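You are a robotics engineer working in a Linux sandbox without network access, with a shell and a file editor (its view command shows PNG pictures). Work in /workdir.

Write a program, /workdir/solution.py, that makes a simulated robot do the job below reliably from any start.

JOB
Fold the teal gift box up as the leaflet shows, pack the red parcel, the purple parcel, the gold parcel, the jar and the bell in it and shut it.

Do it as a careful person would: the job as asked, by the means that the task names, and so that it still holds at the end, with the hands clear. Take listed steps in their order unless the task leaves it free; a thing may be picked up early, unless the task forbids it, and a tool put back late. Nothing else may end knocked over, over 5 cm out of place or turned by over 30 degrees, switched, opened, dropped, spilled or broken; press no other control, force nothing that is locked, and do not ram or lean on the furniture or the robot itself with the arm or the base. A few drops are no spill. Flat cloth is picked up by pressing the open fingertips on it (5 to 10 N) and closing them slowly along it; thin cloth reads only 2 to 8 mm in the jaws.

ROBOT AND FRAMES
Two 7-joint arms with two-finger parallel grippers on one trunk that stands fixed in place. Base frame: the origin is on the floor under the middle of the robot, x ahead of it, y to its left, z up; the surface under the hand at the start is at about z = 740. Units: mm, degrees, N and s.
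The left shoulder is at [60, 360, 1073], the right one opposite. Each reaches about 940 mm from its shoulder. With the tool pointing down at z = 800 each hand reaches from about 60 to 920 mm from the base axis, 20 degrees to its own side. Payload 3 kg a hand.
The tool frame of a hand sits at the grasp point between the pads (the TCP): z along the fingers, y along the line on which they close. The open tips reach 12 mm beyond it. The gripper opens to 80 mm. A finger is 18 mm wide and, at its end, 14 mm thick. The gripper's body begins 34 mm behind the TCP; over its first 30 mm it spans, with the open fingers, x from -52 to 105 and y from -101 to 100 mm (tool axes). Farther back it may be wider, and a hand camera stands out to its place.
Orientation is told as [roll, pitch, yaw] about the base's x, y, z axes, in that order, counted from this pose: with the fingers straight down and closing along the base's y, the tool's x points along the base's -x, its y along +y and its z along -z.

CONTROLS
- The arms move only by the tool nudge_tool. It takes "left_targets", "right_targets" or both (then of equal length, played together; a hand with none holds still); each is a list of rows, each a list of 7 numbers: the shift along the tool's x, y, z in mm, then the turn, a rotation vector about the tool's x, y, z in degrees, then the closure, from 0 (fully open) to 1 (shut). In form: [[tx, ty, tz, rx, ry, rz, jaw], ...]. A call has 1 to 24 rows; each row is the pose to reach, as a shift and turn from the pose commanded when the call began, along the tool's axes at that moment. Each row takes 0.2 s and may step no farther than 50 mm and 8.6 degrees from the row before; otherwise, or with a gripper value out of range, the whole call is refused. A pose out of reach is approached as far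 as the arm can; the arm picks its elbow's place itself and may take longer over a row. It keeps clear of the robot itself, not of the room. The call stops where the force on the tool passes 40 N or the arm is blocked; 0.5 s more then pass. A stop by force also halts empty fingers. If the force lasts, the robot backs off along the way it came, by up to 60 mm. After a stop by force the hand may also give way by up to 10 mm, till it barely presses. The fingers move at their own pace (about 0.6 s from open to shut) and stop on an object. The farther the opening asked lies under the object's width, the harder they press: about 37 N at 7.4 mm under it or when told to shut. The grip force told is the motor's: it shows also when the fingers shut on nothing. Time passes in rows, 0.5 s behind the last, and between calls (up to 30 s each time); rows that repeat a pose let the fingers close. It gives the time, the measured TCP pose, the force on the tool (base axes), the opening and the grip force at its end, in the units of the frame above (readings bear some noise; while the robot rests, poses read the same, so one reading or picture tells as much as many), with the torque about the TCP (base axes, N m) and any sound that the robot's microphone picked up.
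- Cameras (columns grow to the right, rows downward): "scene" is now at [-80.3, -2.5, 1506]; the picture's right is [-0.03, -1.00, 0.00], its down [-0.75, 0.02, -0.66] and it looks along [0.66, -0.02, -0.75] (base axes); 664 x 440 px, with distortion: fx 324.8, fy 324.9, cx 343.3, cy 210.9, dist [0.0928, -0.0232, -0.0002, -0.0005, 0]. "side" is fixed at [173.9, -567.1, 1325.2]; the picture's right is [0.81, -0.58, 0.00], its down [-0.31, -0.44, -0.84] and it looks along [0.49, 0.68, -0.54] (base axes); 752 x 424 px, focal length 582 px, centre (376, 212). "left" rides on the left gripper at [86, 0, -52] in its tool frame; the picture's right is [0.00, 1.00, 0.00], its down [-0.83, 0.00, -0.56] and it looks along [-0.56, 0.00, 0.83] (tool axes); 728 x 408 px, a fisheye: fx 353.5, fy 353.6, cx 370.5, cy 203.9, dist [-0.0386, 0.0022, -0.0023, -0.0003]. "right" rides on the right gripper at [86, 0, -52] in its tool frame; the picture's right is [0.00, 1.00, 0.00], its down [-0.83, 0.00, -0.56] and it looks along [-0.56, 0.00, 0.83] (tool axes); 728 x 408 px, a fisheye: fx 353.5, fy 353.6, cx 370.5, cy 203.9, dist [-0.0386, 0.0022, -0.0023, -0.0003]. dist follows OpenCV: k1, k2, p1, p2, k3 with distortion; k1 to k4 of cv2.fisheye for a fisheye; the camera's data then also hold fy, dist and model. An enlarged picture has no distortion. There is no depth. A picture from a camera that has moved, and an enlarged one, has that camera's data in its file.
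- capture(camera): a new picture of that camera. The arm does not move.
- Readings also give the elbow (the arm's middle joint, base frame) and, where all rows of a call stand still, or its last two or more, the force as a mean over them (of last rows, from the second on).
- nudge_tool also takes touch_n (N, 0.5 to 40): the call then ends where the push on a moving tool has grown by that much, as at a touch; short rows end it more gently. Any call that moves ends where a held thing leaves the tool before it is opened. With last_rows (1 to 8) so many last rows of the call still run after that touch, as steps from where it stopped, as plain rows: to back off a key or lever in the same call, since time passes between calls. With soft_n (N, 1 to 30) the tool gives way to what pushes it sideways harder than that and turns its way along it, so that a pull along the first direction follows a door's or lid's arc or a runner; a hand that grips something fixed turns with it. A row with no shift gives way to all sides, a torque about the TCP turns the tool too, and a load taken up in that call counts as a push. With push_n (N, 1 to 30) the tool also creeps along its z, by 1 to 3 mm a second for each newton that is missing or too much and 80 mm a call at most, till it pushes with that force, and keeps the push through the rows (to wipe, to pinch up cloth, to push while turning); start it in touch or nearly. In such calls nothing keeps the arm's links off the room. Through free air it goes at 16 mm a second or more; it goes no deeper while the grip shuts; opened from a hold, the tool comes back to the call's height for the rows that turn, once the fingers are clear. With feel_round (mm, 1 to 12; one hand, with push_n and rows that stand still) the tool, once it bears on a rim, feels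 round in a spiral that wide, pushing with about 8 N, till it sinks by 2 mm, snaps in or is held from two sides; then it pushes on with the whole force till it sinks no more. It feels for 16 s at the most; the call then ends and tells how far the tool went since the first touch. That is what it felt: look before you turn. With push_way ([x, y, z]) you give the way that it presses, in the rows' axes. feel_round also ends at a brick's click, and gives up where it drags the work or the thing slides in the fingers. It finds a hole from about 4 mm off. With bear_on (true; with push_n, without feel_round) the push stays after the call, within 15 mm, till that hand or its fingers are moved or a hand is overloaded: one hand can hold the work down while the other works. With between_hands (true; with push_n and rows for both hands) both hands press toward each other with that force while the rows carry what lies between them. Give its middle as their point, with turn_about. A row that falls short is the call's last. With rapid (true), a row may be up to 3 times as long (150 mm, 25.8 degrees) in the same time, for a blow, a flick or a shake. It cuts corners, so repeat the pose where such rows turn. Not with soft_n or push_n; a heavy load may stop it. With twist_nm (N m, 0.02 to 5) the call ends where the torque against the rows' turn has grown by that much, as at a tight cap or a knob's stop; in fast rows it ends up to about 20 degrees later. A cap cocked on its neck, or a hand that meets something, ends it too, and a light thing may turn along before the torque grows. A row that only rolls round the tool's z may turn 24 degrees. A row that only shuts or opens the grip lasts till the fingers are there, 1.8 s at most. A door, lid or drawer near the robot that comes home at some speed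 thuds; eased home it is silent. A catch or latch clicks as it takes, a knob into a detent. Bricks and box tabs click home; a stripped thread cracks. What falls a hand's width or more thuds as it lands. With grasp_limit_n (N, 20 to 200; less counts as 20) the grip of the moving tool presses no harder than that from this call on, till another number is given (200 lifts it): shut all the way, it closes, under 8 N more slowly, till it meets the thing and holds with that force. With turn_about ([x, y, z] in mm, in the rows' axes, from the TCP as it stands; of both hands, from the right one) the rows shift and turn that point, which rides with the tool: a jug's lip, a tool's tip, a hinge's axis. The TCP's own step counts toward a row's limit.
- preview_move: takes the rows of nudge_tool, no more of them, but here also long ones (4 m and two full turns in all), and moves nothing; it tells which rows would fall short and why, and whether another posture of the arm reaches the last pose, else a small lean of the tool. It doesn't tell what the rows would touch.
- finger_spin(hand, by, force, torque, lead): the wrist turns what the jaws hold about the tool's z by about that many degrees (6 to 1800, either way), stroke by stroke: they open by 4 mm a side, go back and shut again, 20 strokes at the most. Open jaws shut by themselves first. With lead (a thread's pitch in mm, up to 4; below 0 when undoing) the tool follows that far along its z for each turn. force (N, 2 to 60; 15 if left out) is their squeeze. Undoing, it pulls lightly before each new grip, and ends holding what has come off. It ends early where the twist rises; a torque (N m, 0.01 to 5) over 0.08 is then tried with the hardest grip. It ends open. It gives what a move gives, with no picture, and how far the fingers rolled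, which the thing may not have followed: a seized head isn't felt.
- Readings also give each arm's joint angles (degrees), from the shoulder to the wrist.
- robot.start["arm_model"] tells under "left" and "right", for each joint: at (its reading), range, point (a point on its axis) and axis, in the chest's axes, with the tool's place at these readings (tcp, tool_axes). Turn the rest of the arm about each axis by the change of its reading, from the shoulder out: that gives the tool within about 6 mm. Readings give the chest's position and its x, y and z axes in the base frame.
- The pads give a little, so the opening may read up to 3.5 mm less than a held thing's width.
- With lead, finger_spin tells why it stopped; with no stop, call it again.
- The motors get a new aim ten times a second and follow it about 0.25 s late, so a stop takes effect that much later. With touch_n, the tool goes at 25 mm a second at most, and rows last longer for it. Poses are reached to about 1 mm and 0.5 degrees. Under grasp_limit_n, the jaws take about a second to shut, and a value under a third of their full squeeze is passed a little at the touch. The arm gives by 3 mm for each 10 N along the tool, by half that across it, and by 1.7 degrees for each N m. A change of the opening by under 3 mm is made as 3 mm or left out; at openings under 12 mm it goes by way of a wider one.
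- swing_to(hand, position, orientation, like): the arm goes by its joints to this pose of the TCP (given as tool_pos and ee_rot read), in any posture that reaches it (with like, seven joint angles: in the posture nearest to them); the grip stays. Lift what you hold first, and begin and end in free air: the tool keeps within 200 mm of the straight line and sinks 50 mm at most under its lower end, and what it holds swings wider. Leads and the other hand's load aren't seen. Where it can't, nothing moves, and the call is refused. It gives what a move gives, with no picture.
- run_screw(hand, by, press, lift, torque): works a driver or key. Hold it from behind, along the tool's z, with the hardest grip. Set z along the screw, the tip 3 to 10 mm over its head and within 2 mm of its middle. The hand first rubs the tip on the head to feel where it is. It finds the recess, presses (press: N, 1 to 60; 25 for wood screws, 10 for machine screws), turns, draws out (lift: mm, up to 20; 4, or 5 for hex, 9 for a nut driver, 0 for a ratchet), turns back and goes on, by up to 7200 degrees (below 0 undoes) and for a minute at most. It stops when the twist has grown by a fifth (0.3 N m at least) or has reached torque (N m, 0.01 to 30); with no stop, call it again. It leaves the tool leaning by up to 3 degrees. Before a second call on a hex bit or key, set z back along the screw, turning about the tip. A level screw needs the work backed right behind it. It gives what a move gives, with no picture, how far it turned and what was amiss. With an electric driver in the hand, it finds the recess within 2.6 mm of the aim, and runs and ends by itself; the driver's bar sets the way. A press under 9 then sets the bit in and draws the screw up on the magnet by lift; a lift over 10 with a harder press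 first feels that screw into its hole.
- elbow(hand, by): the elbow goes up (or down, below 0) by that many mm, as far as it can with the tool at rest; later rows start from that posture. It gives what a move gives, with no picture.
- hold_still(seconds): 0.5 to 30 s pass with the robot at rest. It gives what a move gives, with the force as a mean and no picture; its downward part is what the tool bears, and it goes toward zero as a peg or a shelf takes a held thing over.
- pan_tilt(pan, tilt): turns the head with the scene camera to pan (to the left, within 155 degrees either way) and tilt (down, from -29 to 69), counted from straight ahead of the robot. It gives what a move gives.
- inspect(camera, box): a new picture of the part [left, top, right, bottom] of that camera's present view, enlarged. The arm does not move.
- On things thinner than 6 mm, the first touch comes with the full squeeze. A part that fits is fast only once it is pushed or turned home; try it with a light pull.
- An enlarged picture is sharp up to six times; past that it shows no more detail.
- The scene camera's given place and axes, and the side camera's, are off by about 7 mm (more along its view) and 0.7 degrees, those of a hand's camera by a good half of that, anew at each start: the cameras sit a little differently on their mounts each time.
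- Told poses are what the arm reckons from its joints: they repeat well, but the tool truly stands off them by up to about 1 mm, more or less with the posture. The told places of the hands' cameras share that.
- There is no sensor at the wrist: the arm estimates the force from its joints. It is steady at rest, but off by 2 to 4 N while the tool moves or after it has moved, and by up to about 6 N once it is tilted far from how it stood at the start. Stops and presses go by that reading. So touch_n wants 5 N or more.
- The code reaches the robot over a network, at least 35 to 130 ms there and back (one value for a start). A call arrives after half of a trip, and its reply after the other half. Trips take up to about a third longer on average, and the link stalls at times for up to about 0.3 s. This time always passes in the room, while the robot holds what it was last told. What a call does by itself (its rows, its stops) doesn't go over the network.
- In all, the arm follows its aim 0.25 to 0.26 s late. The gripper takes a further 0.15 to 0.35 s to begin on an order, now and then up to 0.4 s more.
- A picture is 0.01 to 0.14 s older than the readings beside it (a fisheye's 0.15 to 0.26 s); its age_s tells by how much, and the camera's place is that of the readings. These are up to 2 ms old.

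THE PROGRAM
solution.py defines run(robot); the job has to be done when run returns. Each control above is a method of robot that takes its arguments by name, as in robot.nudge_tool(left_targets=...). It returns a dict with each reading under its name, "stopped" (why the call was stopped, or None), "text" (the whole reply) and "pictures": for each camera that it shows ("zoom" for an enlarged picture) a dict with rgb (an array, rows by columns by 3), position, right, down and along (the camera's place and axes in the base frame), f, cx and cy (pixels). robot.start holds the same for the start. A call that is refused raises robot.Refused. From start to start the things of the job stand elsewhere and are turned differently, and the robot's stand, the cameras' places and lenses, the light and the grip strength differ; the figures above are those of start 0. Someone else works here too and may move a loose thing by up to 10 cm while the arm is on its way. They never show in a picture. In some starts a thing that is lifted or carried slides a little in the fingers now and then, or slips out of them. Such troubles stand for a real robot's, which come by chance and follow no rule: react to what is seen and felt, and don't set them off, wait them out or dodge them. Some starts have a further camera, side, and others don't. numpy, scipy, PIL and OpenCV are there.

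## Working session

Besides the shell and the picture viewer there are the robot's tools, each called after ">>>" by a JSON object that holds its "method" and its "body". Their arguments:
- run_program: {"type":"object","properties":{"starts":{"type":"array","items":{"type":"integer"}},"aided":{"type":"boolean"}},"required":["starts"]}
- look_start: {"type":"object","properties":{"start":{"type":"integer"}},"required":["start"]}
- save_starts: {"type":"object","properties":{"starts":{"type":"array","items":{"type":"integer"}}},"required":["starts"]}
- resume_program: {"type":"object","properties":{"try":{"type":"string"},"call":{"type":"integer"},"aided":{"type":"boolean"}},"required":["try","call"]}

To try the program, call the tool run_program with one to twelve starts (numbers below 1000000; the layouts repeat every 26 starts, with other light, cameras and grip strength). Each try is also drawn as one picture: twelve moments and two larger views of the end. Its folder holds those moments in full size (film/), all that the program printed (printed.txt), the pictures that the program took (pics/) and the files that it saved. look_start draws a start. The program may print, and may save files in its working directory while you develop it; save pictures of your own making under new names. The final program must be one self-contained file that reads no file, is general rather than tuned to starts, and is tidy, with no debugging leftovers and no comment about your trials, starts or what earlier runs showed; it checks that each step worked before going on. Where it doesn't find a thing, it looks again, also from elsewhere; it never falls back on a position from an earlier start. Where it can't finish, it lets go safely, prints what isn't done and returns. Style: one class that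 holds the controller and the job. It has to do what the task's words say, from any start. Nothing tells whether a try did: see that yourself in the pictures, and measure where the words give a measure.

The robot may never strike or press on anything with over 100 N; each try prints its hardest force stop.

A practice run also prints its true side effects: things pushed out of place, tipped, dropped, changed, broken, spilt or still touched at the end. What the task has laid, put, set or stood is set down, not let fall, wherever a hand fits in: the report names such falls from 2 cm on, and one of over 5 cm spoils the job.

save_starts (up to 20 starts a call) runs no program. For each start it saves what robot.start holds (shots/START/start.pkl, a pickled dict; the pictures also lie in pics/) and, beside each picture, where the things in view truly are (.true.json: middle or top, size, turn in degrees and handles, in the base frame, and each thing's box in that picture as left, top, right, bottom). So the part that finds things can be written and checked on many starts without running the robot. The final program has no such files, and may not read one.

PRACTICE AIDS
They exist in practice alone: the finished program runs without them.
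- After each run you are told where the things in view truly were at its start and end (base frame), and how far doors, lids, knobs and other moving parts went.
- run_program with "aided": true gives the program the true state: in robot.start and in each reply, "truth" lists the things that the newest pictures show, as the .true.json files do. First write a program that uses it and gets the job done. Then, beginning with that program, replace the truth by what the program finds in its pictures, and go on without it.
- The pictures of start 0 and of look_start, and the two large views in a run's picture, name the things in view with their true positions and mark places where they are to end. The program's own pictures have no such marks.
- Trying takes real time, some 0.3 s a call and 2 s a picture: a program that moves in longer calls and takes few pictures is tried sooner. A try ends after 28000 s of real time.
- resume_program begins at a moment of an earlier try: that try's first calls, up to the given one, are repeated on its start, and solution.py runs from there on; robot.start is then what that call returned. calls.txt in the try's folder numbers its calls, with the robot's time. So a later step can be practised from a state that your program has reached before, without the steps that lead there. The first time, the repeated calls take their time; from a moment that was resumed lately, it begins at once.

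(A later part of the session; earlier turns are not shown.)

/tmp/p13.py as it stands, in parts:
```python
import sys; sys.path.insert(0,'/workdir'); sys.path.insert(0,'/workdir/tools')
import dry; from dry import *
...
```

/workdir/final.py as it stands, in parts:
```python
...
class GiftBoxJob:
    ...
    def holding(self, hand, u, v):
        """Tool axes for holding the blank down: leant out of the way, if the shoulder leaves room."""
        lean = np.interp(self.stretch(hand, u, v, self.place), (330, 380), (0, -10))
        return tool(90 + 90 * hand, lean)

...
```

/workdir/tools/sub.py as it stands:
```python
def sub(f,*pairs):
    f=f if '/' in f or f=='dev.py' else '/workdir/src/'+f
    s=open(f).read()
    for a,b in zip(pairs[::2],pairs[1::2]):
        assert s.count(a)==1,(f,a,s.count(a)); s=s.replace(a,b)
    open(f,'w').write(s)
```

```bash
cd /workdir; cat src/j_pack.py src/k_shut.py
```

```text
    # ------------------------------------------------------------------ packing

    def region(self, centre=(0, 0), radius=np.inf):
        """The part of the table where a present may be, within a radius of a point."""
        return ((GRID[..., 0] > self.edge) & (GRID[..., 1] > self.table_end + 10)
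                & (self.clearance(GRID, [*BOX, *PRESENTS]) > 10)
                & (np.linalg.norm(GRID[..., :2] - centre, axis=-1) < radius))

    def search_presents(self):
        """Note where the presents that are still to be packed show in a new overview."""
        self.overview = self.take('scene')
        for name in PRESENTS:
            if name not in self.packed:
                self.see_present(name, self.overview, self.region())

    def see_present(self, name, view, region):
        """Look for a present in a part of the table; tells how far it is from its noted place."""
        place = self.search_present(name, view, region)
        if place is None:
            return np.inf
        noted = self.things.get(name, [place])[0]
        self.note_present(name, place)
        swing = abs((place[2] - noted[2] + 90) % 180 - 90) * ('parcel' in name)
        return np.hypot(np.linalg.norm(place[:2] - noted[:2]), swing)

    def note_box(self):
        """Note the open box and what it holds among the things that stand on the table."""
        def spot(u, v, yaw=0):
            return vec(*self.at(vec(u, v, 0), DOWN, 0)[0][:2], self.place[2] + yaw)

        for name, (middle, half) in BOX.items():
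            self.things[name] = spot(*middle), vec(*half), 0
        for name, middle in self.packed.items():
            self.note_present(name, spot(*middle, 90))

    def seek(self, name):
        """Make sure that a present has a noted place; if need be, scan the table with a hand."""
        for y in (-100, 100, 300):
            if name not in self.things:
                hand = 1 if y < 200 else -1
                self.go(hand, *[(self.reachable(hand, vec(self.edge + 200, y, TABLE + 300)),
                                 tool(0, 15), 80)] * 2)
                self.see_present(name, self.take(HAND[hand]), self.region())
                self.park(hand)
        check(name in self.things, f'the {name} is not found')

    def hover_present(self, hand, name):
        """Bring a hand over a present and measure it from there."""
        self.rise(hand, 150)
        for height in (150, 150, 260, 150):
            noted = self.things[name][0][:2]
            over = self.reachable(hand, vec(*noted, TABLE + height))
            self.go(hand, *[(over, tool(self.grasp_yaws(hand, name)[0]), 80)] * 2)
            off = self.see_present(name, self.take(HAND[hand]), self.region(noted, height + 20))
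            if off < 30 and height < 200:
                return
        del self.things[name]
        check(False, f'the {name} is not where it was seen')

    def grasp_yaws(self, hand, name):
        """The yaws at which a hand can take a present, the handiest first."""
        place = self.things[name][0]
        way = place[:2] - SHOULDER[hand]
        handy = np.degrees(np.arctan2(way[1], way[0])) + 10 * hand
        if 'parcel' in name:
            return [handy + (place[2] - handy + 90) % 180 - 90]
        return [handy + hand * offset for offset in (30, 50, 10, 70, -10, 90, -30, -50, -70)]

    @staticmethod
    def hand_points(position, axes, opening):
        fingers = [(x, side * (opening / 2 + out), z) for x in (-9, 0, 9) for side in (-1, 1)
                   for out, z in ((0, TIP), (7, TIP), (14.5, TIP), (16, -6), (26, -23))]
        return np.r_[fingers, HAND_BODY] @ axes.T + position

    def plan_grasp(self, hand, name):
        """The grasp that keeps best clear of other things, and its shift from the present's middle.

        At the end of its reach the hand leans outward and takes a parcel by its nearer end.
        A grasp that has been tried in vain gives way to others.
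        """
        place = self.things[name][0]
        width, height, _ = PRESENTS[name][2]

        def grasp(yaw, shift, slack):
            point = vec(*place[:2], TABLE + height) + shift * vec(cos(yaw), sin(yaw), 0)
            way = np.r_[point[:2] - SHOULDER[hand], 0]
            lean = max(np.linalg.norm(way) - VERTICAL_REACH, 0) / 2.9
            axes = turn(unit(np.cross(way, Z)), min(lean, 26)) @ tool(yaw)
            waypoint = point - TIP * axes[:, 2], axes, width + slack
            room = self.clearance(self.hand_points(*waypoint), [name]).min()
            tries = sum(np.linalg.norm(waypoint[0] - position) + 30 * abs(axes - other).max() < 8
                        for position, other, _ in self.grasps)
            cost = abs(shift) / 6 + lean / 2 + 3 * max(lean - 24, 0) + 4 * tries
            return min(room, 8) + slack / 5 - cost, waypoint, shift

        shifts = (0, -15, 15, -32) if 'parcel' in name else (0,)
        return max((grasp(yaw, shift, slack) for yaw in self.grasp_yaws(hand, name)
                    for shift in shifts for slack in (22, 16, 10)), key=lambda plan: plan[0])[1:]

    def check_hold(self, hand, name):
        check(abs(self.opening(hand) - PRESENTS[name][2][0] + 1) < 4 and self.squeeze(hand) > 2.5,
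              f'the {name} is not in the grip')
        self.narrowest[name] = min(self.narrowest[name], self.opening(hand))

    def pick(self, hand, name, grasp):
        """Close gently on a present and lift it over the height of the box's walls.

        The parcels are frail: the jaws close under the lowest force limit, and only as far as
        suits the gripper's strength.
        """
        width, height, gentle = PRESENTS[name][2]
        noted = self.things[name][0]
        self.go(hand, raised(grasp, 70), *[raised(grasp, 52 - height)] * 2)
        check(self.see_present(name, self.take(HAND[hand]), self.region(noted[:2], 60)) < 9,
              f'the {name} has been moved')
        self.note_present(name, noted)
        check(self.lower(hand, grasp) < 6, f'a finger has met something beside the {name}')
        held = *grasp[:2], min(gentle + (self.strength - 30) / 20, self.narrowest[name] - 1.8)
        self.go(hand, *[(*grasp[:2], width + 6)] * 2, grasp_limit_n=20)
        self.go(hand, held, held, held)
        self.check_hold(hand, name)
        self.go(hand, raised(held, 6), raised(held, 25), raised(held, CARRY), holding=True)
        self.check_hold(hand, name)

    def fetch(self, name):
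        """Pick a present up with the hand that reaches it; tells that hand and its grip's shift."""
        self.seek(name)
        place = self.things[name][0]
        farthest = VERTICAL_REACH if place[1] > self.place[1] else 950
        hand = 1 if 310 < np.linalg.norm(place[:2] - SHOULDER[1]) < farthest else -1
        if hand < 0:
            self.park(1)
        self.hover_present(hand, name)
        grasp, shift = self.plan_grasp(hand, name)
        self.grasps.append(grasp)
        self.pick(hand, name, grasp)
        return hand, shift

    def set_aside(self, name, hand, shift, zone, goal):
        """Set a held present on a free spot, out of the box's way and handy for the right hand."""
        position, axes, gentle = self.aim[hand]
        width, height, _ = PRESENTS[name][2]
        yaw = self.tilt_and_yaw(hand, axes)[2]
        offset = height * Z + shift * vec(cos(yaw), sin(yaw), 0) - TIP * axes[:, 2]
        spots = GRID[::3, ::3].reshape(-1, 3)
        right, own = (beyond(np.linalg.norm(spots[:, :2] - SHOULDER[side], axis=1), 370, 750)
                      for side in (1, hand))
        free = (own == 0) & (spots[:, 0] > self.edge + 65) & (spots[:, 1] > self.table_end + 60)
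        check(free.any(), f'there is no room for the {name}')
        spots, right = spots[free], right[free]
        self.note_present(name, vec(0, 0, yaw))
        taken = np.vstack([*self.laid_at(zone, [goal]),
                           *self.laid_at(BLANK, np.linspace(self.place, goal, 4))])
        outline = np.r_[self.hand_points(offset, axes, width + 16),
                        self.body(name, (0, 0, yaw)) - TABLE * Z]
        room = np.minimum(self.gap(name, taken + TABLE * Z - spots[:, None]).min(1),
                          self.clearance(outline + spots[:, None], [name]).min(1))
        cost = 2 * right + np.linalg.norm(spots - position, axis=1) / 5 - 10 * np.minimum(room, 28)
        for _ in range(4):
            spot = spots[cost.argmin()]
            held = spot + offset, axes, gentle
            self.rise(hand, held[0][2] - TABLE + CARRY)
            self.go(hand, raised(held, CARRY), raised(held, 40), step=25, holding=True)
            if self.lower(hand, held) < 12:
                break
            cost += 1000 * (np.linalg.norm(spots - spot, axis=1) < 70)
        self.note_present(name, vec(*spot[:2], yaw))
        loose = *self.aim[hand][:2], width + 16
        self.go(hand, loose, loose, loose, raised(loose, 90))

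    def put(self, name, shift):
        """Set the held present down in the box; a parcel first pushes its neighbours along.

        Tells whether the box was in its place and the present found room.
        """
        _, _, (width, height, _), (down, push, u, v) = PRESENTS[name]
        gentle = self.aim[1][2]
        axes = tool(90 if 'parcel' in name else 180)

        def pose(u, up, opening=gentle, v=v + shift):
            return self.at(vec(u, v, height + 3 + up), axes, opening)

        while self.stretch(1, down, v, self.place) > VERTICAL_REACH + 5 and down < 0:
            down = push = u = down + 4
        if name == 'purple parcel':
            down = max(down, self.packed['red parcel'][0] + 68)
        self.go(1, pose(230, CARRY - 3, v=-10), pose(max(down, 40), CARRY - 3, v=-10), holding=True)
        if self.look() > 25:
            return False
        self.go(1, pose(down, CARRY - 3, v=-10), pose(down, CARRY - 9), holding=True)
        if self.look() > 9:
            return False
        over = self.lower(1, pose(down, 3))
        if over > 13:
            self.go(1, pose(down, CARRY - 3), holding=True)
            return False
        height += over + 3 * (over > 1)
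        self.go(1, pose(down, 3), pose(push, 3), step=6, holding=True)
        self.go(1, pose(u, 3), pose(u, 0), pose(u, -0.5), step=12, holding=True)
        self.check_hold(1, name)
        free = u - 1.5 * np.sign(u) * (abs(u) > 50)
        self.go(1, *[pose(free, up, width + 5) for up in (0, 0, 0, 20, 70)])
        for other, (other_u, other_v) in self.packed.items():
            if 'parcel' in name and other_u < down:
                apart = abs(list(PRESENTS).index(name) - list(PRESENTS).index(other))
                self.packed[other] = min(other_u, push - width * apart), other_v
        self.packed[name] = u, v
        return True

    def pack(self, name):
        """Take one present from wherever it lies to its place in the box."""
        for _ in range(3):
            hand, shift = self.fetch(name)
            if hand > 0 and self.aim[1][1][2, 2] < -cos(2):
                break
            self.set_aside(name, hand, shift, PACKING['zone'], self.place)
            if hand < 0:
                self.park(-1)
        else:
            check(False, f'the {name} stays out of reach')
        position, axes, gentle = self.aim[1]
        u, v, _ = (position - vec(*self.place[:2], 0)) @ turn(Z, self.place[2])
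        if u < 255 and v > 80:
            beside = self.at(vec(255, v, 0), DOWN, 0)[0]
            self.go(1, (vec(*beside[:2], position[2]), axes, gentle), holding=True)
        if not self.put(name, shift):
            self.note_box()
            self.set_aside(name, 1, shift, PACKING['zone'], self.place)
            check(False, f'the {name} has found no room in the box')
        self.note_box()
        inside = self.see_present(name, self.take('right'),
                                  self.region(self.things[name][0][:2], 40))
        self.go(1, self.at(vec(230, -10, 130), tool(120), 60))
        if inside > 25:
            del self.packed[name]
            check(False, f'the {name} is not seen in its place')

    def pack_presents(self):
        self.settle(PACKING)
        self.note_box()
        for name in PRESENTS:
            if name not in self.packed:
                self.pack(name)

    # ------------------------------------------------------------------ shutting

    def at_corner(self, side, slope, wing, out=0, lift=0):
        """A wing's free edge on the outer pad, with the other fingertip on the lid."""
        pitch = min(25, 170 - slope)
        wall = min(self.angle['back wall'] + (slope - 126) / 2, 90)
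        hinge, along, normal = self.lid_frame(wall, slope)
        deep = WING_WIDTH * sin(wing) - 1.5 * cos(wing)
        ledge = 9 * cos(pitch) + 9 * sin(pitch) - 3
        roll = np.degrees(np.arctan2(ledge, 80) + np.arcsin((deep + 1.5) / np.hypot(ledge, 80)))
        edge = WING_U + WING_WIDTH * cos(wing) + 1.5 * sin(wing) + out
        return self.at(hinge + 98 * along + side * edge * U + (deep - lift) * normal,
                       turn(along, -side * roll) @ turn(U, slope - 180 + pitch) @ tool(90),
                       80, side * U, 40, 9)

    def tip_lid(self):
        """Push the lid over with the left hand; the right is a stop in front of the tray."""
        def stop(out, height=30):
            return self.at(vec(-50, FRONT_V - 1.5 - out, height), turn(U, 22) @ tool(90),
                           80, V, 8.5)

        def push(slope):
            hinge, along, normal = self.lid_frame(min(slope - bend, 90), slope)
            lean = (70 - slope) / 3.5
            up = max(slope, 90 + lean)
            depth = np.interp(slope, (52, 95, 126), (6, 20, 14)) * vec(0, cos(up), sin(up))
            point = hinge + (FLAP_V - LID_V) * along - 1.5 * normal - depth - 75 * U
            return self.at(point, turn(U, lean) @ tool(90), 0, -V, 9)

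        bend = np.clip(self.angle['lid'], 0, 46)
        start = min(self.angle['back wall'] + bend, 126) - 7
        self.go(1, stop(25, 100), stop(15))
        self.go(-1, raised(push(start), 75), push(start))
        self.confirm()
        self.go(1, stop(1), step=8)
        self.angle.update({'back wall': 70, 'lid': 30})
        self.go(-1, *map(push, np.linspace(start, 138, int((138 - start) / 6) + 2)))
        self.wait(2)
        self.go(-1, push(132), push(126))
        self.go(1, stop(12), stop(35, 45), self.at(vec(230, -110, 100), tool(100), 80),
                *[self.at(vec(240, 40, 160), tool(90), 80)] * 2)
        away = raised(push(124), 20), raised(push(122), 60)
        self.angle.update({'back wall': min(126 - bend, 89), 'lid': max(bend, 37)})
        self.look({'lid': (20, 75)})
        check(self.angle['back wall'] + self.angle['lid'] > 118, 'the lid has not come over')
        self.go(1, *[self.at_corner(1, 126, 52, out, lift) for out, lift in CORNER_APPROACH])
        self.go(-1, *away, self.at(vec(-200, 70, 220), tool(60), 80))
        self.set_elbow(-1)
        self.go(-1, *[self.at_corner(-1, 126, 52, out, lift) for out, lift in CORNER_APPROACH])

    def enter_wings(self):
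        """Press both wings in and lower the lid till they stand between the sides."""
        def both(*poses):
            self.move({side: [self.at_corner(side, *pose) for pose in poses] for side in HAND})

        both((126, 52, 0), (126, 58, -1), (126, 66, -1.5), (126, 74, -2), (126, 82, -2),
             (127, 89, -3))
        self.shift_box(2.5)
        both(*[(slope, 89, -4.5) for slope in range(127, 149, 3)], (148, 89, 4), (148, 89, 13),
             (150, 89, 24), (154, 89, 24), (157, 89, 24))
        self.go(1, self.at_corner(1, 156, 89, 24, 10), *[self.at_corner(1, 156, 89, 50, 60)] * 2)
        self.angle.update({'back wall': 90, 'lid': 66, 'left wing': 87, 'right wing': 87})

    def tuck_flap(self):
        """Bend the flap in behind the front wall and press the lid home."""
        def stop(out, height=42):
            lean = np.interp(self.stretch(-1, 15, 85, self.place), (630, 680), (-37, -28))
            return self.at(vec(15, BACK_V + 1.5 + out, height), turn(U, lean) @ tool(-90),
                           80, -V, 8.5)

        def tuck(slope, flap, bite=0, lift=0, roll=11):
            hinge, along, _ = self.lid_frame(90, slope)
            point = hinge + (FLAP_V - LID_V) * along + vec(
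                25, 26 * cos(flap) + 1.5 * sin(flap) + bite,
                26 * sin(flap) - 1.5 * cos(flap) + lift)
            return self.at(point, turn(U, roll) @ tool(180, -6), 50, -V, 25)

        def home(roll, height):
            return self.at(vec(25, FRONT_V, height), turn(U, roll) @ tool(180, -6), 80, -V, 40)

        def aside(waypoint):
            return (waypoint[0] - 110 * turn(Z, self.place[2]) @ U, *waypoint[1:])

        def pressed(*poses):
            self.move({-1: [stop(-0.6 * pose[2]) for pose in poses],
                       1: [tuck(*pose) for pose in poses]})

        leave = self.at_corner(-1, 156, 89, 24, 10), self.at_corner(-1, 156, 89, 60, 60)
        self.look({'lid': (55, 75)})
        self.go(1, self.at(vec(150, -40, 180), tool(150), 50))
        self.set_elbow(1)
        self.go(1, *[
            tuck(157, 217, bite, lift, 6) for bite, lift in ((-8, 70), (-8, 25), (-7, 6), (-6, 0))])
        self.go(-1, *leave, self.at(vec(-190, 130, 140), tool(0, -10), 80))
        self.set_elbow(-1, SWIVEL)
        self.go(-1, aside(stop(15, 70)), stop(12, 50), stop(1))
        pressed((157, 217, 0, 0, 7), (157, 226, 1, 0, 8), (157, 235, 2, 0, 9), (157, 245, 3, 0, 10),
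                (157.5, 255, 4), (158, 262, 5), (159, 268, 5))
        pressed((162, 268, 5), (164, 268, 5), (166, 268, 4.5), (167.5, 268, 4))
        self.move({-1: [stop(-2)] * 3, 1: [(*tuck(167.5, 268, 4)[:2], 80)] * 3})
        self.go(-1, stop(8), aside(stop(12, 80)), self.at(vec(-220, 60, 150), tool(-10), 80))
        self.go(1, *[home(9 - 4 * step, 51 + step) for step in range(5)])
        self.wait(3)
        self.go(1, home(-7, 60), home(-5, 70), home(0, 110),
                self.at(vec(170, -110, 130), tool(140), 80))
        self.angle.update({'back wall': 88, 'lid': 92, 'flap': 88})

    def lid_is_shut(self):
        """Measure the lid, starting from each of the ways in which it may stand."""
        self.station({1: self.at(vec(150, -130, 140), tool(130), 80),
                      -1: self.at(vec(-190, 100, 280), tool(60), 80)})
        self.overview = self.take('scene')
        noted, guesses = self.place, self.around(90, range(-24, 25, 12))
        views, fits = self.views(), []
        for wall, lid, flap, wing in LID_STANCES:
            self.angle = stance = {**self.angle, 'back wall': wall, 'lid': lid, 'flap': flap,
                                   'left wing': wing, 'right wing': wing}
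            for self.place in (noted, self.search_box(self.overview, guesses)):
                self.angle = dict(stance)
                self.match_box(views, {'lid': (lid - 16, lid + 16),
                                       'back wall': (wall - 8, wall + 8)})
                fits.append((sum(self.support.values()), self.place, self.angle))
        _, self.place, self.angle = max(fits, key=lambda fit: fit[0])
        self.confirm()
        return self.angle['back wall'] + self.angle['lid'] > 174

    def shut(self):
        if not self.lid_is_shut() and self.angle['back wall'] < 70:
            self.settle(SHUTTING)
        if not self.lid_is_shut():
            self.tip_lid()
            self.enter_wings()
            self.tuck_flap()
            check(self.lid_is_shut(), 'the lid stands open')
```

```bash
cd /workdir; export OMP_NUM_THREADS=1 OPENBLAS_NUM_THREADS=1
python - <<'E'
import sys; sys.path.insert(0,'/workdir/tools')
from sub import sub
sub('g_sides.py','"""Tool axes for holding the blank down: leant out of the way, if the shoulder leaves room."""','"""Tool axes for holding the blank down: leant aside, if the shoulder leaves room."""')
E
python tools/build.py; awk 'length>100' final.py; cat dev.py; cat q; cat /tmp/p13.py; cat /tmp/feas.py; nproc
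```

```text
"""Dev wrapper round final.py: logs (log.txt = steps, full.txt = calls), state pickles for resuming."""
import sys, pickle, inspect, time, traceback, re, os
sys.path.insert(0,'/workdir')
import final
from final import *
np.set_printoptions(precision=0,suppress=True,linewidth=250)
def w(f,*a):
    with open(f,'a') as h: print(*a,file=h)
def log(*a): w('log.txt',*a); w('full.txt',*a)
SKIP={'nudge','move','go','wait','rise','take','views','call','<lambda>','<genexpr>','<listcomp>','attempt','insist','both','pressed','sweep','run','main','resume','start'}
def where():
    f=sys._getframe(2); out=[]
    while f and len(out)<1:
        if f.f_code.co_filename.endswith('final.py') and f.f_code.co_name not in SKIP: out.append(f'{f.f_code.co_name}:{f.f_lineno}')
        f=f.f_back
    return out[0] if out else '-'
SHORT={'right side':'RS','left side':'LS','right front ear':'RF','right back ear':'RB','left front ear':'LF','left back ear':'LB','front wall':'FW','wall top':'WT','inner wall':'IW','back wall':'BW','lid':'LID','right lid wing':'RW','left lid wing':'LW','lid flap':'FL','right wing':'RW','left wing':'LW','flap':'FL'}
def I(a): return '('+' '.join(f'{x:.0f}' for x in a)+')'
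class Proxy:
    def __init__(s,robot,n=0):
        s.r=robot; s.n=n; s.start=robot.start; s.Refused=robot.Refused; s.truth={}; s.t=robot.start.get('time_s',0); s.job=None; s.note(robot.start); s.fresh=[]
    def note(s,r):
        s.fresh=[]
        for t in r.get('truth') or []:
            k=t['name'].replace('teal gift box ',''); s.truth[k]=t; s.fresh.append(k)
        s.t=r.get('time_s',s.t)
    def __getattr__(s,name):
        def call(**k):
            s.n+=1; tag=where()
            try: r=getattr(s.r,name)(**k)
            except s.Refused as e: log(f'#{s.n} {tag} REFUSED {e}'); raise
            s.note(r)
            with open('trace.pkl','ab') as f: pickle.dump((s.n,tag,name,k,{a:b for a,b in r.items() if a not in('pictures',)}),f)
            if 'left_tool_pos' in r and name not in('capture','inspect'):
                o=f'#{s.n} t{s.t:.0f} {tag}'
                for h in('left','right'):
                    if k.get(h+'_targets') or k.get('hand')==h or name=='hold_still':
                        p=np.array(r[h+'_tool_pos']); j=s.job; q=(p-vec(*j.place[:2],740))@turn(Z,j.place[2])
                        o+=f" {h[0].upper()}{I(q)} F{I(np.array(r[h+'_wrist_force'])@turn(Z,j.place[2]))} w{r[h+'_gripper_width']:.1f} g{r[h+'_grip_force']:.0f} q{I(r[h+'_joint angles'])}"
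                m=re.search(r'heard[^\n]*',r['text']); o+=' '+m.group() if m else ''
                o+=' '+s.angles()
                w('full.txt',o)
                m=re.search(r'[^\n.;]*short by[^\n]*',r['text'])
                if r['stopped'] or m: log(f"  #{s.n} {tag} STOP {(r['stopped'] or m.group())[:140]}")
            return r
        return call
    def angles(s): return ' '.join(f"{SHORT[k]}{s.truth[k]['now']:.0f}" for k in s.fresh if k in SHORT and 'now' in s.truth[k])
class Dev(GiftBoxJob):
    def __init__(s,robot,n=0):
        p=Proxy(robot,n); p.job=s; p.start={'arm_model':{'left':0,'right':0},**p.start}; super().__init__(p)
    def err(s):
        b=s.robot.truth.get('teal gift box')
        if not b: return ''
        d=(s.place[:2]-b['centre'][:2])@turn(Z,s.place[2])[:2,:2]
        return f"err({d[0]:.1f} {d[1]:.1f} {(s.place[2]-b['yaw']+180)%360-180:.1f})"
    def match_box(s,views,creases):
        t=time.process_time(); share=super().match_box(views,creases); s.share=share; s.cpu=time.process_time()-t
        return share
    def look(s,creases=None):
        before=s.place; n=s.robot.n+1
        w('looks.txt',n); pickle.dump((s.place,s.angle,s.mount,creases,dict(s.robot.truth),s.tint),open(f'look_{n}.pkl','wb'))
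        try: return super().look(creases)
        finally:
            T={SHORT[k]:t['now'] for k,t in s.robot.truth.items() if k in SHORT and 'now' in t}
            log(f"  #{n} {'conf' if sys._getframe(1).f_code.co_name=='confirm' else 'look'} {I(s.place)} d{I((s.place-before)@turn(Z,s.place[2]))} sh{s.share:.2f} {s.err()} "+' '.join(f"{SHORT[k]}{s.angle[k]:.0f}/{T.get(SHORT[k],np.nan):.0f}" for k in creases or {}))
    def take(s,camera,points=None):
        v=super().take(camera,points); pickle.dump({k:x for k,x in v.items() if k not in('rgb','teal','colour')},open(f'view_{s.robot.n}.pkl','wb')); w('views.txt',s.robot.n); return v
    def see_present(s,name,view,region):
        off=super().see_present(name,view,region); t=s.robot.truth.get(name); place=s.things[name][0] if off<1e9 else None
        w('full.txt',f'  #{s.robot.n} see {name} {view["camera"]} off{off:.0f}',f"{I(place)} err {I(place[:2]-t['centre'][:2])} {(place[2]-t.get('yaw',0)+90)%180-90:.0f}" if t and place is not None else ''); return off
    def lid_is_shut(s):
        r=super().lid_is_shut(); T={SHORT[k]:t['now'] for k,t in s.robot.truth.items() if k in SHORT and 'now' in t}
        log(f"  #{s.robot.n} shut? {r} BW{s.angle['back wall']:.0f}/{T.get('BW',np.nan):.0f} LID{s.angle['lid']:.0f}/{T.get('LID',np.nan):.0f} FL/{T.get('FL',np.nan):.0f}"); return r
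    def best_place(s,zone,**a):
        p=super().best_place(zone,**a); log(f'  {"stay" if p is s.place else "place"} {I(p)} margin {99-max(c.max() for c in s.crowding(zone,[p],99).values()):.0f} edge {s.edge:.0f}'); return p
    def attempt(s,step,*a):
        d={k:v for k,v in s.__dict__.items() if k not in('robot','overview')}; d['state']={k:v for k,v in s.state.items() if k!='pictures'}
        d['overview']=s.overview and {k:(v if k not in('rgb','teal','colour') else None) for k,v in s.overview.items()}
        pickle.dump(d,open(f'state_{s.robot.n}.pkl','wb'))
        args=' '.join(str(x) if np.isscalar(x) else I(x) for x in a); log(f'#{s.robot.n} t{s.robot.t:.0f} {step.__name__} {args}')
        return super().attempt(step,*a)
final.print=lambda *a:log('!!',*a)
def guarded(f):
    try: f()
    except Exception: log(traceback.format_exc()[-900:]); print('EXCEPTION',traceback.format_exc()[-300:])
def start(robot,main=None):
    s=Dev(robot); guarded(lambda:main(s) if main else s.run()); log(f'end #{s.robot.n} t{s.robot.t:.0f}')
def resume(robot,folder,n,main):
    s=Dev(robot,n); d=pickle.load(open(f'/workdir/runs/{folder}/state_{n}.pkl','rb')); s.__dict__.update(d); s.state={**d['state'],**robot.start}
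    if s.overview: s.overview['rgb']=np.zeros((440,664,3),np.uint8)
    guarded(lambda:main(s)); log(f'end #{s.robot.n} t{s.robot.t:.0f}')
#!/bin/bash
# logs of all starts of the last run: ./q [width] [grep pattern]
n=$(ls /workdir/runs | tail -1 | cut -d_ -f1); date +%T
for d in /workdir/runs/${n}_*; do echo "== $(basename $d)"; grep -E "${2:-.}" $d/log.txt 2>/dev/null | sed 's/  */ /g; s/\.0\([],]\)/\1/g' | cut -c1-${1:-220}; tail -3 $d/printed.txt | cut -c1-200; done
import sys; sys.path.insert(0,'/workdir'); sys.path.insert(0,'/workdir/tools')
import dry; from dry import *
final.print=lambda *a:None
np.set_printoptions(precision=0,suppress=True,linewidth=200)
class D(Dry):
    def survey(s):
        super().survey(); print(s.edge,s.table_end,{k:v for k,v in s.things.items()})
    def path_to(s,g,h,sd):
        p=super().path_to(g,h,sd); print('path',h,sd,s.place,g); return p
    def nudge(s,rows,**k):
        super().nudge(rows,**k); l=s.robot.log[-1]
        f=[f for f in inspect.stack(0) if f.function in dry.STEPS][0]
        if l[1]<3 or l[2]>1 or l[3][0]<3 or l[4]>36: print(f.function,f.lineno,l[1:],*[f"{HAND[h][0]}{np.round((s.aim[h][0]-vec(*s.place[:2],740))@turn(Z,s.place[2]))} q{np.degrees(s.robot.q[HAND[h]])}" for h in rows])
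j=D(int(sys.argv[1])); j.run(); print(j.notes,dict(j.clear))
import sys; sys.path.insert(0,'/workdir'); sys.path.insert(0,'/workdir/tools')
import dry; from dry import *
final.print=lambda *a:None
class F(Dry):
    def settle(s,stage): s.park(*HAND)
    def search_presents(s): pass
def stage(name,place,cls=F):
    j=cls(13); j.place=vec(*place); j.edge=208; j.table_end=-250
    A=j.angle
    if name in('lift1',): A['left side']=58; j.lift_side(1)
    if name=='side1': A['left side']=A['right side']=58; j.fold_side(1)
    if name=='side-1': A['left side']=A['right side']=58; j.fold_side(-1)
    if name=='front': j.fold_front()
    if name=='lid': j.fold_lid()
    if name=='shut': A.update({'back wall':40,'flap':60,'left wing':52,'right wing':52}); j.park(*HAND); j.shut()
    if name=='put':
        j.park(*HAND); j.aim[1]=(*j.aim[1][:2],46)
        for n in PRESENTS: j.put(n,0); j.go(1,j.at(vec(230,-10,130),tool(120),60))
    by=collections.defaultdict(list); out=[]
    for l in j.robot.log: by[l[0]].append(l)
    for tag,L in by.items():
        g=min(l[1] for l in L); e=max(l[2] for l in L); lim=min(l[3] for l in L); dq=max(l[4] for l in L)
        bad=[x for x,ok in ((f'gap{g}',g>5),(f'err{e}',e<2),(f'{lim[1]}:{lim[0]}',lim[0]>4),(f'dq{dq}',dq<28)) if not ok]
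        if bad: out.append(f'{tag}[{" ".join(bad)}]')
    return f'{name} {place} '+' '.join(out)
def job(a): return stage(*a)
dry.STEPS.append('stage')
def scan(jobs):
    from multiprocessing import Pool
    with Pool(2) as p:
        for o in p.imap(job,jobs): print(o,flush=True)
if __name__=='__main__':
    scan(eval(sys.argv[1]))
1
```

```bash
cd /workdir; cat src/d_table.py; cat tools/dry.py; cat mock.py | head -150
```

```text
    # ------------------------------------------------------------------ seeing the table

    def survey(self):
        """From the overview: the table's front edge, its right end and what stands in the way."""
        xs, ys = GRID[:, 0, 0], GRID[0, :, 1]
        colour = self.sample(self.overview, self.overview['colour'], GRID)
        warmth = np.log((colour[..., 0] + 8) / (colour[..., 2] + 8))
        light = colour.mean(-1)
        near = abs(ys - self.place[1]) < 330
        beside = (abs(xs - self.place[0]) < 150)[:, None] & near & (warmth > 0.1)
        warmth -= np.median(warmth[beside])
        light /= np.median(light[beside])
        wood = (warmth > -0.18) & (light > 0.8)
        lower_rim = xs[(wood[:, near].mean(1) > 0.3).argmax()] - CELL / 2
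        eye = self.camera(self.overview)[0]
        self.edge = lower_rim + (lower_rim - eye[0]) * TABLE_THICKNESS / (eye[2] - TABLE)
        top = abs(xs - self.edge - 250) < 240
        grey = (np.median(warmth[top], 0) < -0.18) | (np.median(light[top], 0) < 0.4)
        self.table_end = ys[grey & (ys < self.place[1] - 300)].max(initial=ys[0])
        leftmost = max(panel[:, 1].max() for panel in self.panels(self.place))
        other = (warmth < -0.15) | (light < 0.5)
        taken = other[abs(xs - self.edge - 170) < 150].sum(0) * CELL > 16
        free = ys[taken & (ys > leftmost + 25)].min(initial=leftmost + 165) - 15
        self.things['left side'] = vec(self.edge, free + 500, 0), vec(900, 500, 60), 0
        paper = (warmth < -0.2) & (light > 0.8) & (self.sample(
            self.overview, self.overview['teal'], GRID)[..., 1] < 0.2)
        paper &= (abs(xs - self.edge - 450) < 150)[:, None] & (ys > self.table_end + 30)
        paper = cv2.morphologyEx(np.uint8(paper), cv2.MORPH_OPEN, np.ones((3, 3), np.uint8))
        labels = cv2.connectedComponents(paper)[1]
        ahead = labels[:, near][paper[:, near] > 0]
        if ahead.size:
            sheet = np.float32(GRID[labels == np.bincount(ahead).argmax(), :2])
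            hull = cv2.approxPolyDP(cv2.convexHull(sheet), 6, True)[:, 0]
            start, end = min(zip(hull, np.roll(hull, -1, 0)), key=lambda e: e[1][1] - e[0][1])
            yaw = np.degrees(np.arctan2(end[0] - start[0], start[1] - end[1]))
            middle = (start + end) / 2 + 200 * vec(cos(yaw), sin(yaw))
            half = vec(203, np.linalg.norm(end - start) / 2 + 5, 270)
            self.things['leaflet'] = vec(*middle, yaw), half, LEAFLET_SLOPE

    def gap(self, name, points):
        """How far each point keeps from a thing that stands on the table."""
        place, half, slope = self.things[name]
        local = (points - vec(*place[:2], TABLE)) @ turn(Z, place[2])
        local[..., 0] -= slope * local[..., 2]
        return (abs(local) - half).max(-1)

    def clearance(self, points, but=()):
        return np.min([self.gap(name, points) for name in self.things if name not in but], 0)

    @staticmethod
    def likeness(view, name):
        """For each pixel, 1 where it has a present's colour, 0 on a glint and -1 elsewhere."""
        hue, hue_range, least = PRESENTS[name][1]
        image = cv2.GaussianBlur(view['colour'], (0, 0), 0.7)
        tone, saturation, _ = np.moveaxis(cv2.cvtColor(image + 3, cv2.COLOR_RGB2HSV), -1, 0)
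        off = abs((tone - hue + 180) % 360 - 180)
        match = np.minimum((saturation - least) * 12, (hue_range - off) / 4)
        return np.where((image.max(-1) > 240) & (match < 0), 0, np.clip(match, -1, 1))

    @staticmethod
    def body(name, place, lift=0):
        return PRESENTS[name][0] @ turn(Z, place[2]).T + vec(*place[:2], TABLE + lift)

    def match_present(self, name, view, gain, guesses, lift=0):
        """Where a present covers the most of its colour, and the share of it that is seen."""
        distance = np.linalg.norm(vec(*guesses[0][:2], TABLE) - view['position'])
        soft = cv2.GaussianBlur(gain, (0, 0), 2 * view['f'] / distance)

        def score(place):
            return self.cover(view, soft, [self.body(name, place, lift)])

        place = self.climb(score, self.climb(score, max(guesses, key=score), (8, 8, 12)), (2, 2, 3))
        seen, full = (self.cover(view, image, [self.body(name, place, lift)])
                      for image in (gain > 0, np.ones_like(gain)))
        return place, seen / max(full, 1)

    def search_present(self, name, view, region):
        """The likeliest place of a present in a region of the table, or None."""
        gain = self.likeness(view, name)
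        if name == 'bell' and 'gold parcel' in self.things:
            hull = self.project(view, self.body('gold parcel', self.things['gold parcel'][0], 2))
            cv2.fillConvexPoly(gain, cv2.convexHull(np.int32(hull)), -1)
        size = int(PRESENTS[name][0][:, 0].max() * 1.6 / CELL) | 1
        plan = cv2.blur(np.maximum(self.sample(view, gain, GRID + 20 * Z), 0), (size, size))
        x, y, _ = GRID[np.unravel_index((plan * region).argmax(), plan.shape)]
        place, share = self.match_present(name, view, gain,
                                          [vec(x, y, yaw) for yaw in range(0, 180, 15)])
        return place if share > 0.4 else None

    def note_present(self, name, place):
        self.things[name] = place, abs(PRESENTS[name][0]).max(0), 0

"""Dry run of final.py on the kinematic mock: reach, joint margins, arm gap, clearance per step."""
import sys; sys.path.insert(0,'/workdir')
import final, pickle, json, glob, numpy as np, inspect, collections
from final import *
from mock import Mock
final.check=lambda c,t:None
class M(Mock):
    def nudge_tool(s,**k):
        for h in ('left','right'):
            t=k.get(h+'_targets')
            if t:
                assert len(t)<=24; p=np.zeros(3); r=Rotation.identity()
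                for x in t:
                    q=Rotation.from_rotvec(x[3:6],degrees=True)
                    assert np.linalg.norm(np.array(x[:3])-p)<50 and np.degrees((r.inv()*q).magnitude())<8.6,(s.tag,x); p=np.array(x[:3]); r=q
        return super().nudge_tool(**k)
    def hold_still(s,seconds): s.t+=seconds; return s.read()
STEPS='calibrate rock prise drag hover_side slide hold_down push_side fold_ear fold_side raise_front roll_front lock_front fold_front take_tray raise_back fold_wing fold_lid hover_present pick set_aside put pack tip_lid enter_wings tuck_flap lid_is_shut settle run'.split()
class Dry(GiftBoxJob):
    def __init__(s,n):
        s.n=n; super().__init__(M(n,quiet=True)); s.clear=collections.defaultdict(lambda:(999,'')); s.target=None; s.notes=[]
        s.T={t['name']:t for f in glob.glob(f'/workdir/shots/{n}/pics/*.true.json') for t in json.load(open(f))['things']}
    def take(s,camera,points=None): return s.as_view(camera,s.robot.start['pictures'][camera])
    def calibrate(s):
        b=s.T['teal gift box']; s.balance('scene'); s.balance('left'); s.overview=s.take('scene'); vs=[s.take(c) for c in ('scene','left','right')]
        s.place=s.search_box(vs[0],[vec(*b['centre'][:2],b['yaw'])]); s.fit(vs,[],[24,18,12,8,6,4,3,3],True)
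        s.find_blank=lambda:None; s.balance=s.take; s.fit=lambda *a,**k:None; m={k:v.copy() for k,v in s.mount.items()}
        super().calibrate(); s.mount=m
    def see_present(s,name,view,region):
        if name not in s.things: t=s.T[name]; s.note_present(name,vec(*t['centre'][:2],t['yaw']))
        if view['camera']!='scene': s.target=name
        return 0
    def look(s,c=None): return 0
    def lock_front(s): s.clicks=2; super().lock_front()
    def match_box(s,*a): s.support={0:-abs(s.angle['lid']-s.lid)}; s.angle['lid']=s.lid
    lid=0
    def tuck_flap(s): super().tuck_flap(); s.lid=92
    def rock(s,h,sd): super().rock(h,sd); s.angle[f'{HAND[sd]} side']=16; s.floor[h]=1
    def best_place(s,zone,**a):
        p=super().best_place(zone,**a)
        if p is not s.place and s.angle['left side']>36: s.notes.append(f'{"RrFLPS"[[id(x["zone"]) for x in (SIDING[1],SIDING[-1],FRONTING,LIDDING,PACKING,SHUTTING)].index(id(zone))]}{p[:2+(p[2]!=-90)].astype(int)}m{s.zm(zone,[p]):.0f}')
        return p
    def zm(s,zone,places): return 99-max(c.max() for c in s.crowding(zone,places,99).values())
    def path_to(s,g,h,sd):
        p=super().path_to(g,h,sd)
        if np.linalg.norm(g-s.place)>40: s.notes.append(f'path m{s.zm(s.rim[1][s.rim[3]],p):.0f}')
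        return p
    def set_aside(s,n,h,*a): super().set_aside(n,h,*a); s.notes.append(f'{HAND[h][0]}>{n[:4]}{s.things[n][0][:2].astype(int)}'); s.target=None
    def nudge(s,rows,**k):
        names=[f.function for f in inspect.stack(0)]; tag=next(n for n in names if n in STEPS); s.robot.tag=tag
        for name in s.things:
            if name==s.target or (name in [*BOX,*s.packed] and tag not in('pick','set_aside','hover_present')): continue
            others=[o for o in s.things if o!=name]
            c=min(s.clearance(s.hand_points(*w),others).min() for row in rows.values() for w in row)
            s.clear[tag]=min(s.clear[tag],(round(c),name.split()[0]))
        super().nudge(rows,**k)
def one(n):
    j=Dry(n); j.run(); out=[f'{n} t{j.robot.t:.0f} sw{j.robot.swings} edge {j.edge:.0f} '+' '.join(j.notes)]
    by=collections.defaultdict(list)
    for l in j.robot.log: by[l[0]].append(l)
    for tag,L in by.items():
        g=min(l[1] for l in L); e=max(l[2] for l in L); lim=min(l[3] for l in L); dq=max(l[4] for l in L); c=j.clear[tag]
        bad=[x for x,ok in ((f'gap{g}',g>8),(f'err{e}',e<2),(f'{lim[1]}:{lim[0]}',lim[0]>2),(f'dq{dq}',dq<32),(f'{c[1]}{c[0]}',c[0]>5)) if not ok]
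        if bad: out.append(f'{tag}[{" ".join(bad)}]')
    return ' '.join(out)
if __name__=='__main__':
    from multiprocessing import Pool
    final.print=lambda *a:None
    ns=[int(a) for a in sys.argv[1:]] or range(26)
    with Pool(2) as p:
        for o in p.imap(one,ns): print(o,flush=True)
"""Kinematic stand-in for the robot: reports reach, joint margins and arm-arm gap."""
from arm import *
import copy,builtins
class Refused(Exception): pass
class Mock:
    Refused=Refused
    def __init__(s,n=0,state=None,quiet=False):
        s.start=pickle.load(open(f'/workdir/shots/{n}/start.pkl','rb')); st=state or s.start
        s.arm={h:Arm(s.start['arm_model'][h],np.array(s.start['chest position'])) for h in ('left','right')}
        for a in s.arm.values(): a.rng[3,0]=np.radians(29)
        s.q={h:np.radians(st[h+'_joint angles']) for h in s.arm}; s.w={h:st[h+'_gripper_width'] for h in s.arm}
        s.cmd={h:(np.array(st[h+'_tool_pos']),rot(st[h+'_ee_rot'])) for h in s.arm}; s.t=0; s.swings=0; s.log=[]; s.quiet=quiet; s.tag=''
        s.start={**s.start,**s.read(),'pictures':s.start['pictures']}
    def read(s):
        r={'chest position':s.start['chest position'],'stopped':None,'text':'','time_s':round(s.t,1),'pictures':{}}
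        for h in s.arm:
            r.update({h+'_tool_pos':list(s.cmd[h][0]),h+'_ee_rot':list(rpy_of(s.cmd[h][1])),h+'_wrist_force':[0,0,12.],h+'_moment':[0,0,0],h+'_gripper_width':max(2.4,s.w[h]),h+'_grip_force':20.,h+'_joint angles':list(np.degrees(s.q[h])),h+'_elbow':list(s.arm[h].fk(s.q[h])[2][3])})
        return r
    def gap(s): return gap(balls(s.arm['left'].rods(s.q['left'],IN['left'])),balls(s.arm['right'].rods(s.q['right'],IN['right'])))
    def nudge_tool(s,left_targets=None,right_targets=None,**k):
        T={h:t for h,t in (('left',left_targets),('right',right_targets)) if t}; c0=dict(s.cmd); g=999; err=0; lim=(999,''); dq=0
        for i in range(len(next(iter(T.values())))):
            for h,t in T.items():
                p0,R0_=c0[h]; p=p0+R0_@np.array(t[i][:3]); R=R0_@Rot.from_rotvec(t[i][3:6],degrees=True).as_matrix()
                q,e=s.arm[h].ik(s.q[h],p,R); dq=max(dq,np.degrees(abs(q-s.q[h])).max()); s.q[h]=q; s.cmd[h]=(p,R); s.w[h]=80*(1-t[i][6]); err=max(err,e)
                m=np.degrees(np.minimum(q-s.arm[h].rng[:,0],s.arm[h].rng[:,1]-q)); lim=min(lim,(round(m.min()),f'{h[0]}j{m.argmin()+1}'))
            g=min(g,s.gap()); s.t+=.2
        s.t+=.6; s.log.append((s.tag,round(g),round(err),lim,round(dq)))
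        if not s.quiet: builtins.print(f'   mock {len(s.log)} {"".join(h[0] for h in T)} gap {g:.0f} err {err:.0f} lim {lim} dq {dq:.0f}')
        return s.read()
    def swing_to(s,hand,position,orientation,like):
        p,R=np.array(position,float),rot(orientation); a=s.arm[hand]; q,e=a.ik(np.radians(like),p,R); s.swings+=1
        for _ in range(25):
            n=s.null(hand,q); d=n@(np.radians(like)-q)
            if abs(d)<0.01: break
            q,e=a.ik(np.clip(q+n*np.clip(d*0.7,-.25,.25),*a.rng.T),p,R)
        s.q[hand]=q; s.cmd[hand]=(p,R); s.t+=2
        return s.read()
    def null(s,h,q):
        t,R,P,A=s.arm[h].fk(q); return np.linalg.svd(np.vstack([np.cross(A,t-P).T/1000,A.T]))[2][-1]
    def swivel(s,h):
        t,R,P,A=s.arm[h].fk(s.q[h]); S=np.array([60,-360*IN[h],1073.]); ax=P[4]-S; ax/=np.linalg.norm(ax); e=P[3]-S; side=np.cross(ax,[0,0,1.]); side/=np.linalg.norm(side)
        return np.degrees(np.arctan2(IN[h]*e@side,e@np.cross(side,ax)))
    def __getattr__(s,n): return lambda **k:s.read()
IN={'left':-1,'right':1}
def state(run,i):
    f=open(run+'/trace.pkl','rb'); L=[]
    try:
        while 1: L.append(pickle.load(f))
    except EOFError: pass
    return L[i-1][2]
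NAMES='upper elbow fore bar wrist link flange hand body1 body2 cam black fingers'.split()
def closest(m):
    A=m.arm['left'].rods(m.q['left'],-1); B=m.arm['right'].rods(m.q['right'],1)
    L=sorted((round(gap(balls([a]),balls([b]))),NAMES[i],NAMES[j]) for i,a in enumerate(A) for j,b in enumerate(B))
    return ' '.join(f'{a}-{b}:{g}' for g,a,b in L[:3])
```

```bash
cd /workdir; export OMP_NUM_THREADS=1 OPENBLAS_NUM_THREADS=1
printf "import sys; sys.path.insert(0,'/workdir')\nfrom dev import *\ndef run(robot): start(robot)\n" > solution.py
python /tmp/p13.py 13 2>&1 | cut -c1-200; cat /tmp/dry_base.txt | cut -c1-200
```

```text
207.66842231354187 -276.0 {'left side': (array([ 208., 1001.,    0.]), array([900., 500.,  60.]), 0), 'leaflet': (array([834., 136.,  -1.]), array([203., 215., 270.]), 0.35)}
path 1 -1.0 [394. 174.  19.] [318. 112. -90.]
path 1 1.0 [318.  97. -90.] [318. 112. -90.]
push_side 1016 (0, 0, (12, 'rj7'), 1) r[ 98. -20.  24.] q[ -5.  43.  53. 138. -71.  35. 107.]
path 1 1.0 [318. 117. -90.] [ 288.  208. -120.]
drag 839 (197, 0, (0, 'rj7'), 13) r[122.  -0.  37.] q[ 47.  27.  20. 136. -26.  20. 119.]
drag 840 (190, 0, (0, 'rj7'), 6) r[122.  -0. 112.] q[ 39.  15.  29. 139. -16.  29. 111.]
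fold_ear 1036 (-3, 0, (10, 'lj4'), 1) l[-115.  -38.   34.] q[-114.  -18.  134.  161.   11.   37.  -23.]
hover_side 957 (196, 0, (0, 'rj7'), 12) r[135.  -0. 117.] q[ 19.  17.  48. 141. -26.  30. 119.]
drag 830 (191, 6, (0, 'rj7'), 6) r[118.   0.  67.] q[ -10.   80.   79.  131.  -90.   75. -209.]
drag 832 (193, 4, (0, 'rj7'), 5) r[118.   0.  26.] q[  -6.   75.   71.  129.  -90.   66. -209.]
drag 833 (197, 3, (0, 'rj7'), 1) r[122.  -0.  40.] q[  -8.   76.   74.  130.  -90.   69. -209.]
path 1 1.0 [ 288.  208. -120.] [318. 168. -90.]
drag 839 (205, 74, (0, 'rj5'), 81) r[122.  -0.  37.] q[  66.   42.  -13.  104. -164.  -33. -136.]
drag 840 (279, 36, (0, 'rj5'), 6) r[122.  -0. 112.] q[  70.   31.  -16.  112. -164.  -33. -137.]
settle 868 (266, 120, (0, 'rj5'), 13) l[-372.  162.  310.] q[-23. -14.  -0. 138.  -0.  57. -23.] r[675. 153. 306.] q[  62.    9.  -84.  129. -164.  -33. -209.]
settle 868 (503, 129, (0, 'rj5'), 13) l[-372.  162.  310.] q[-23. -14.  -0. 138.  -0.  57. -23.] r[708. 162. 310.] q[  49.   10.  -74.  126. -164.  -33. -209.]
fold_wing 1251 (96, 0, (26, 'rj6'), 45) r[133. 151. 124.] q[ 30.  29.  17. 116. 110.   4. -90.]
['R[317 112]m-22', 'r>red [ 748 -204]', 'R[317 112]m8', 'path m6', 'R[317 112]m8', 'r[ 287  208 -120]m-9', 'r>jar[400 -96]', 'r[ 287  208 -120]m11', 'path m27', 'F[317 168]m16', 'path m19', 'L[317 184
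0 t629 sw36 edge 409 R[484 216]m16 path m19 R[484 216]m16 P[489 184]m19 push_side[gap8]
1 t692 sw33 edge 463 R[523 256]m-11 r>red [640 -96] R[523 256]m18 path m17 R[523 256]m18 L[508 192]m-19 r>purp[580 -12] P[543 208]m15 r>gold[676 -84] pick[lid5] set_aside[lid4] push_side[gap8] fold_ea
2 t606 sw33 edge 360 R[489 216]m18 path m20 R[489 216]m18 push_side[gap8]
3 t610 sw34 edge 315 R[439 248]m15 path m27 R[439 248]m15 push_side[gap6]
4 t659 sw38 edge 409 R[469 320]m12 path m40 R[469 320]m12 L[454 336]m17 P[559 232]m4 push_side[gap8]
5 t615 sw34 edge 410 R[489 264]m16 path m22 R[489 264]m16 prise[bell4] push_side[gap8]
6 t650 sw36 edge 409 R[479 248]m16 path m18 R[479 248]m16 P[524 168]m15 r>gold[ 640 -132] push_side[gap8]
7 t629 sw37 edge 517 R[577 208]m18 path m27 P[597 152]m39 r>gold[ 784 -168] push_side[gap8]
8 t644 sw36 edge 463 R[523 232]m18 path m23 R[523 232]m18 P[543 152]m17 r>bell[ 784 -168] push_side[gap8]
9 t632 sw37 edge 418 R[488 256]m18 path m17 R[488 256]m18 P[523 160]m18 push_side[gap8]
10 t604 sw33 edge 409 R[489 200]m18 path m24 R[489 200]m18 push_side[gap8]
11 t644 sw35 edge 463 R[523 232]m15 path m25 R[523 232]m15 P[543 200]m18 r>gold[ 664 -108] push_side[gap8] pick[jar1]
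12 t701 sw39 edge 405 R[465 328]m15 path m55 R[465 328]m15 L[450 312]m15 P[485 272]m16 r>gold[604 -36] r>jar[ 640 -108] push_side[gap8]
13 t746 sw42 edge 208 R[ 297  144 -120]m-16 r>red [ 748 -204] R[ 297  144 -120]m-6 r>jar[ 352 -132] R[ 297  144 -120]m1 path m9 R[ 297  144 -120]m1 F[317 168]m16 l>gold[ 568 -180] S[377 192]m15 settle
14 t611 sw33 edge 405 R[490 200]m17 path m28 R[490 200]m17 push_side[gap8]
15 t653 sw37 edge 463 R[523 288]m13 path m18 R[523 288]m13 L[508 280]m13 P[553 232]m14 push_side[gap8]
16 t619 sw33 edge 364 R[479 280]m14 path m20 R[479 280]m14 push_side[gap8]
17 t650 sw38 edge 463 R[523 152]m-0 path m-4 F[523 256]m16 path m16 L[508 232]m15 P[543 152]m25 push_side[gap8] fold_wing[left4]
18 t627 sw35 edge 463 R[523 192]m16 path m17 L[523 256]m16 P[543 232]m20 push_side[gap8] fold_wing[left4]
19 t696 sw38 edge 521 R[580 200]m-13 r>purp[ 688 -120] R[580 200]m-4 r>bell[ 676 -216] R[580 200]m16 path m44 R[580 200]m16 L[565 208]m14 P[600 184]m17 prise[red5] push_side[gap8]
20 t735 sw41 edge 562 R[621 192]m-13 r>red [ 736 -132] R[621 192]m19 path m54 R[621 192]m19 L[606 112]m-3 r>red [ 640 -108] L[606 112]m13 P[641 152]m43 r>gold[ 736 -120] S[631 216]m99 push_side[gap8] 
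21 t646 sw37 edge 455 R[514 224]m-6 path m-7 R[514 224]m-6 L[499 232]m7 P[534 184]m14 settle[dq34] push_side[gap8]
22 t584 sw31 edge 409 R[489 192]m29 path m31 push_side[gap8]
23 t626 sw36 edge 413 R[488 224]m14 path m39 R[488 224]m14 P[493 192]m20 push_side[gap8]
24 t628 sw37 edge 409 R[489 200]m17 path m28 R[489 200]m17 L[489 232]m16 push_side[gap8]
25 t638 sw37 edge 360 R[455 328]m18 path m27 R[455 328]m18 P[510 216]m18 push_side[gap8]
```

>>> {"method": "look_start", "body": {"start": 13}}

```text
time_s: 0.0
left_tool_pos: [517.5, 149.4, 1018.7]
left_ee_rot: [0.0, 0.0, -0.1]
left_wrist_force: [0.0, 0.0, 0.0]
left_moment: [0.0, 0.0, 0.0]
left_gripper_width: 80.0
left_grip_force: 0.1
left_joint angles: [19.4, -4.0, 5.3, 131.4, 0.4, 52.5, 24.3]
left_elbow: [113.9, 333.0, 1394.2]
right_tool_pos: [469.4, -323.8, 1026.1]
right_ee_rot: [0.0, 0.0, 0.0]
right_wrist_force: [0.0, 0.0, 0.0]
right_moment: [0.0, 0.0, 0.0]
right_gripper_width: 80.0
right_grip_force: 0.1
right_joint angles: [0.2, -20.6, 4.8, 147.5, 2.1, 53.1, 3.4]
right_elbow: [26.0, -353.1, 1398.1]
chest position: [0.2, 0.2, 1073.0]
chest axes: [[1.0, -0.0002, 0.0], [0.0002, 1.0, 0.0], [0.0, 0.0, 1.0]]
head pan, tilt: [8.5, 57.9]
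pictures: runs/107_start13/pics/000_scene.png, runs/107_start13/pics/000_right.png, runs/107_start13/pics/000_left.png, runs/107_start13/pics/000_side.png
```

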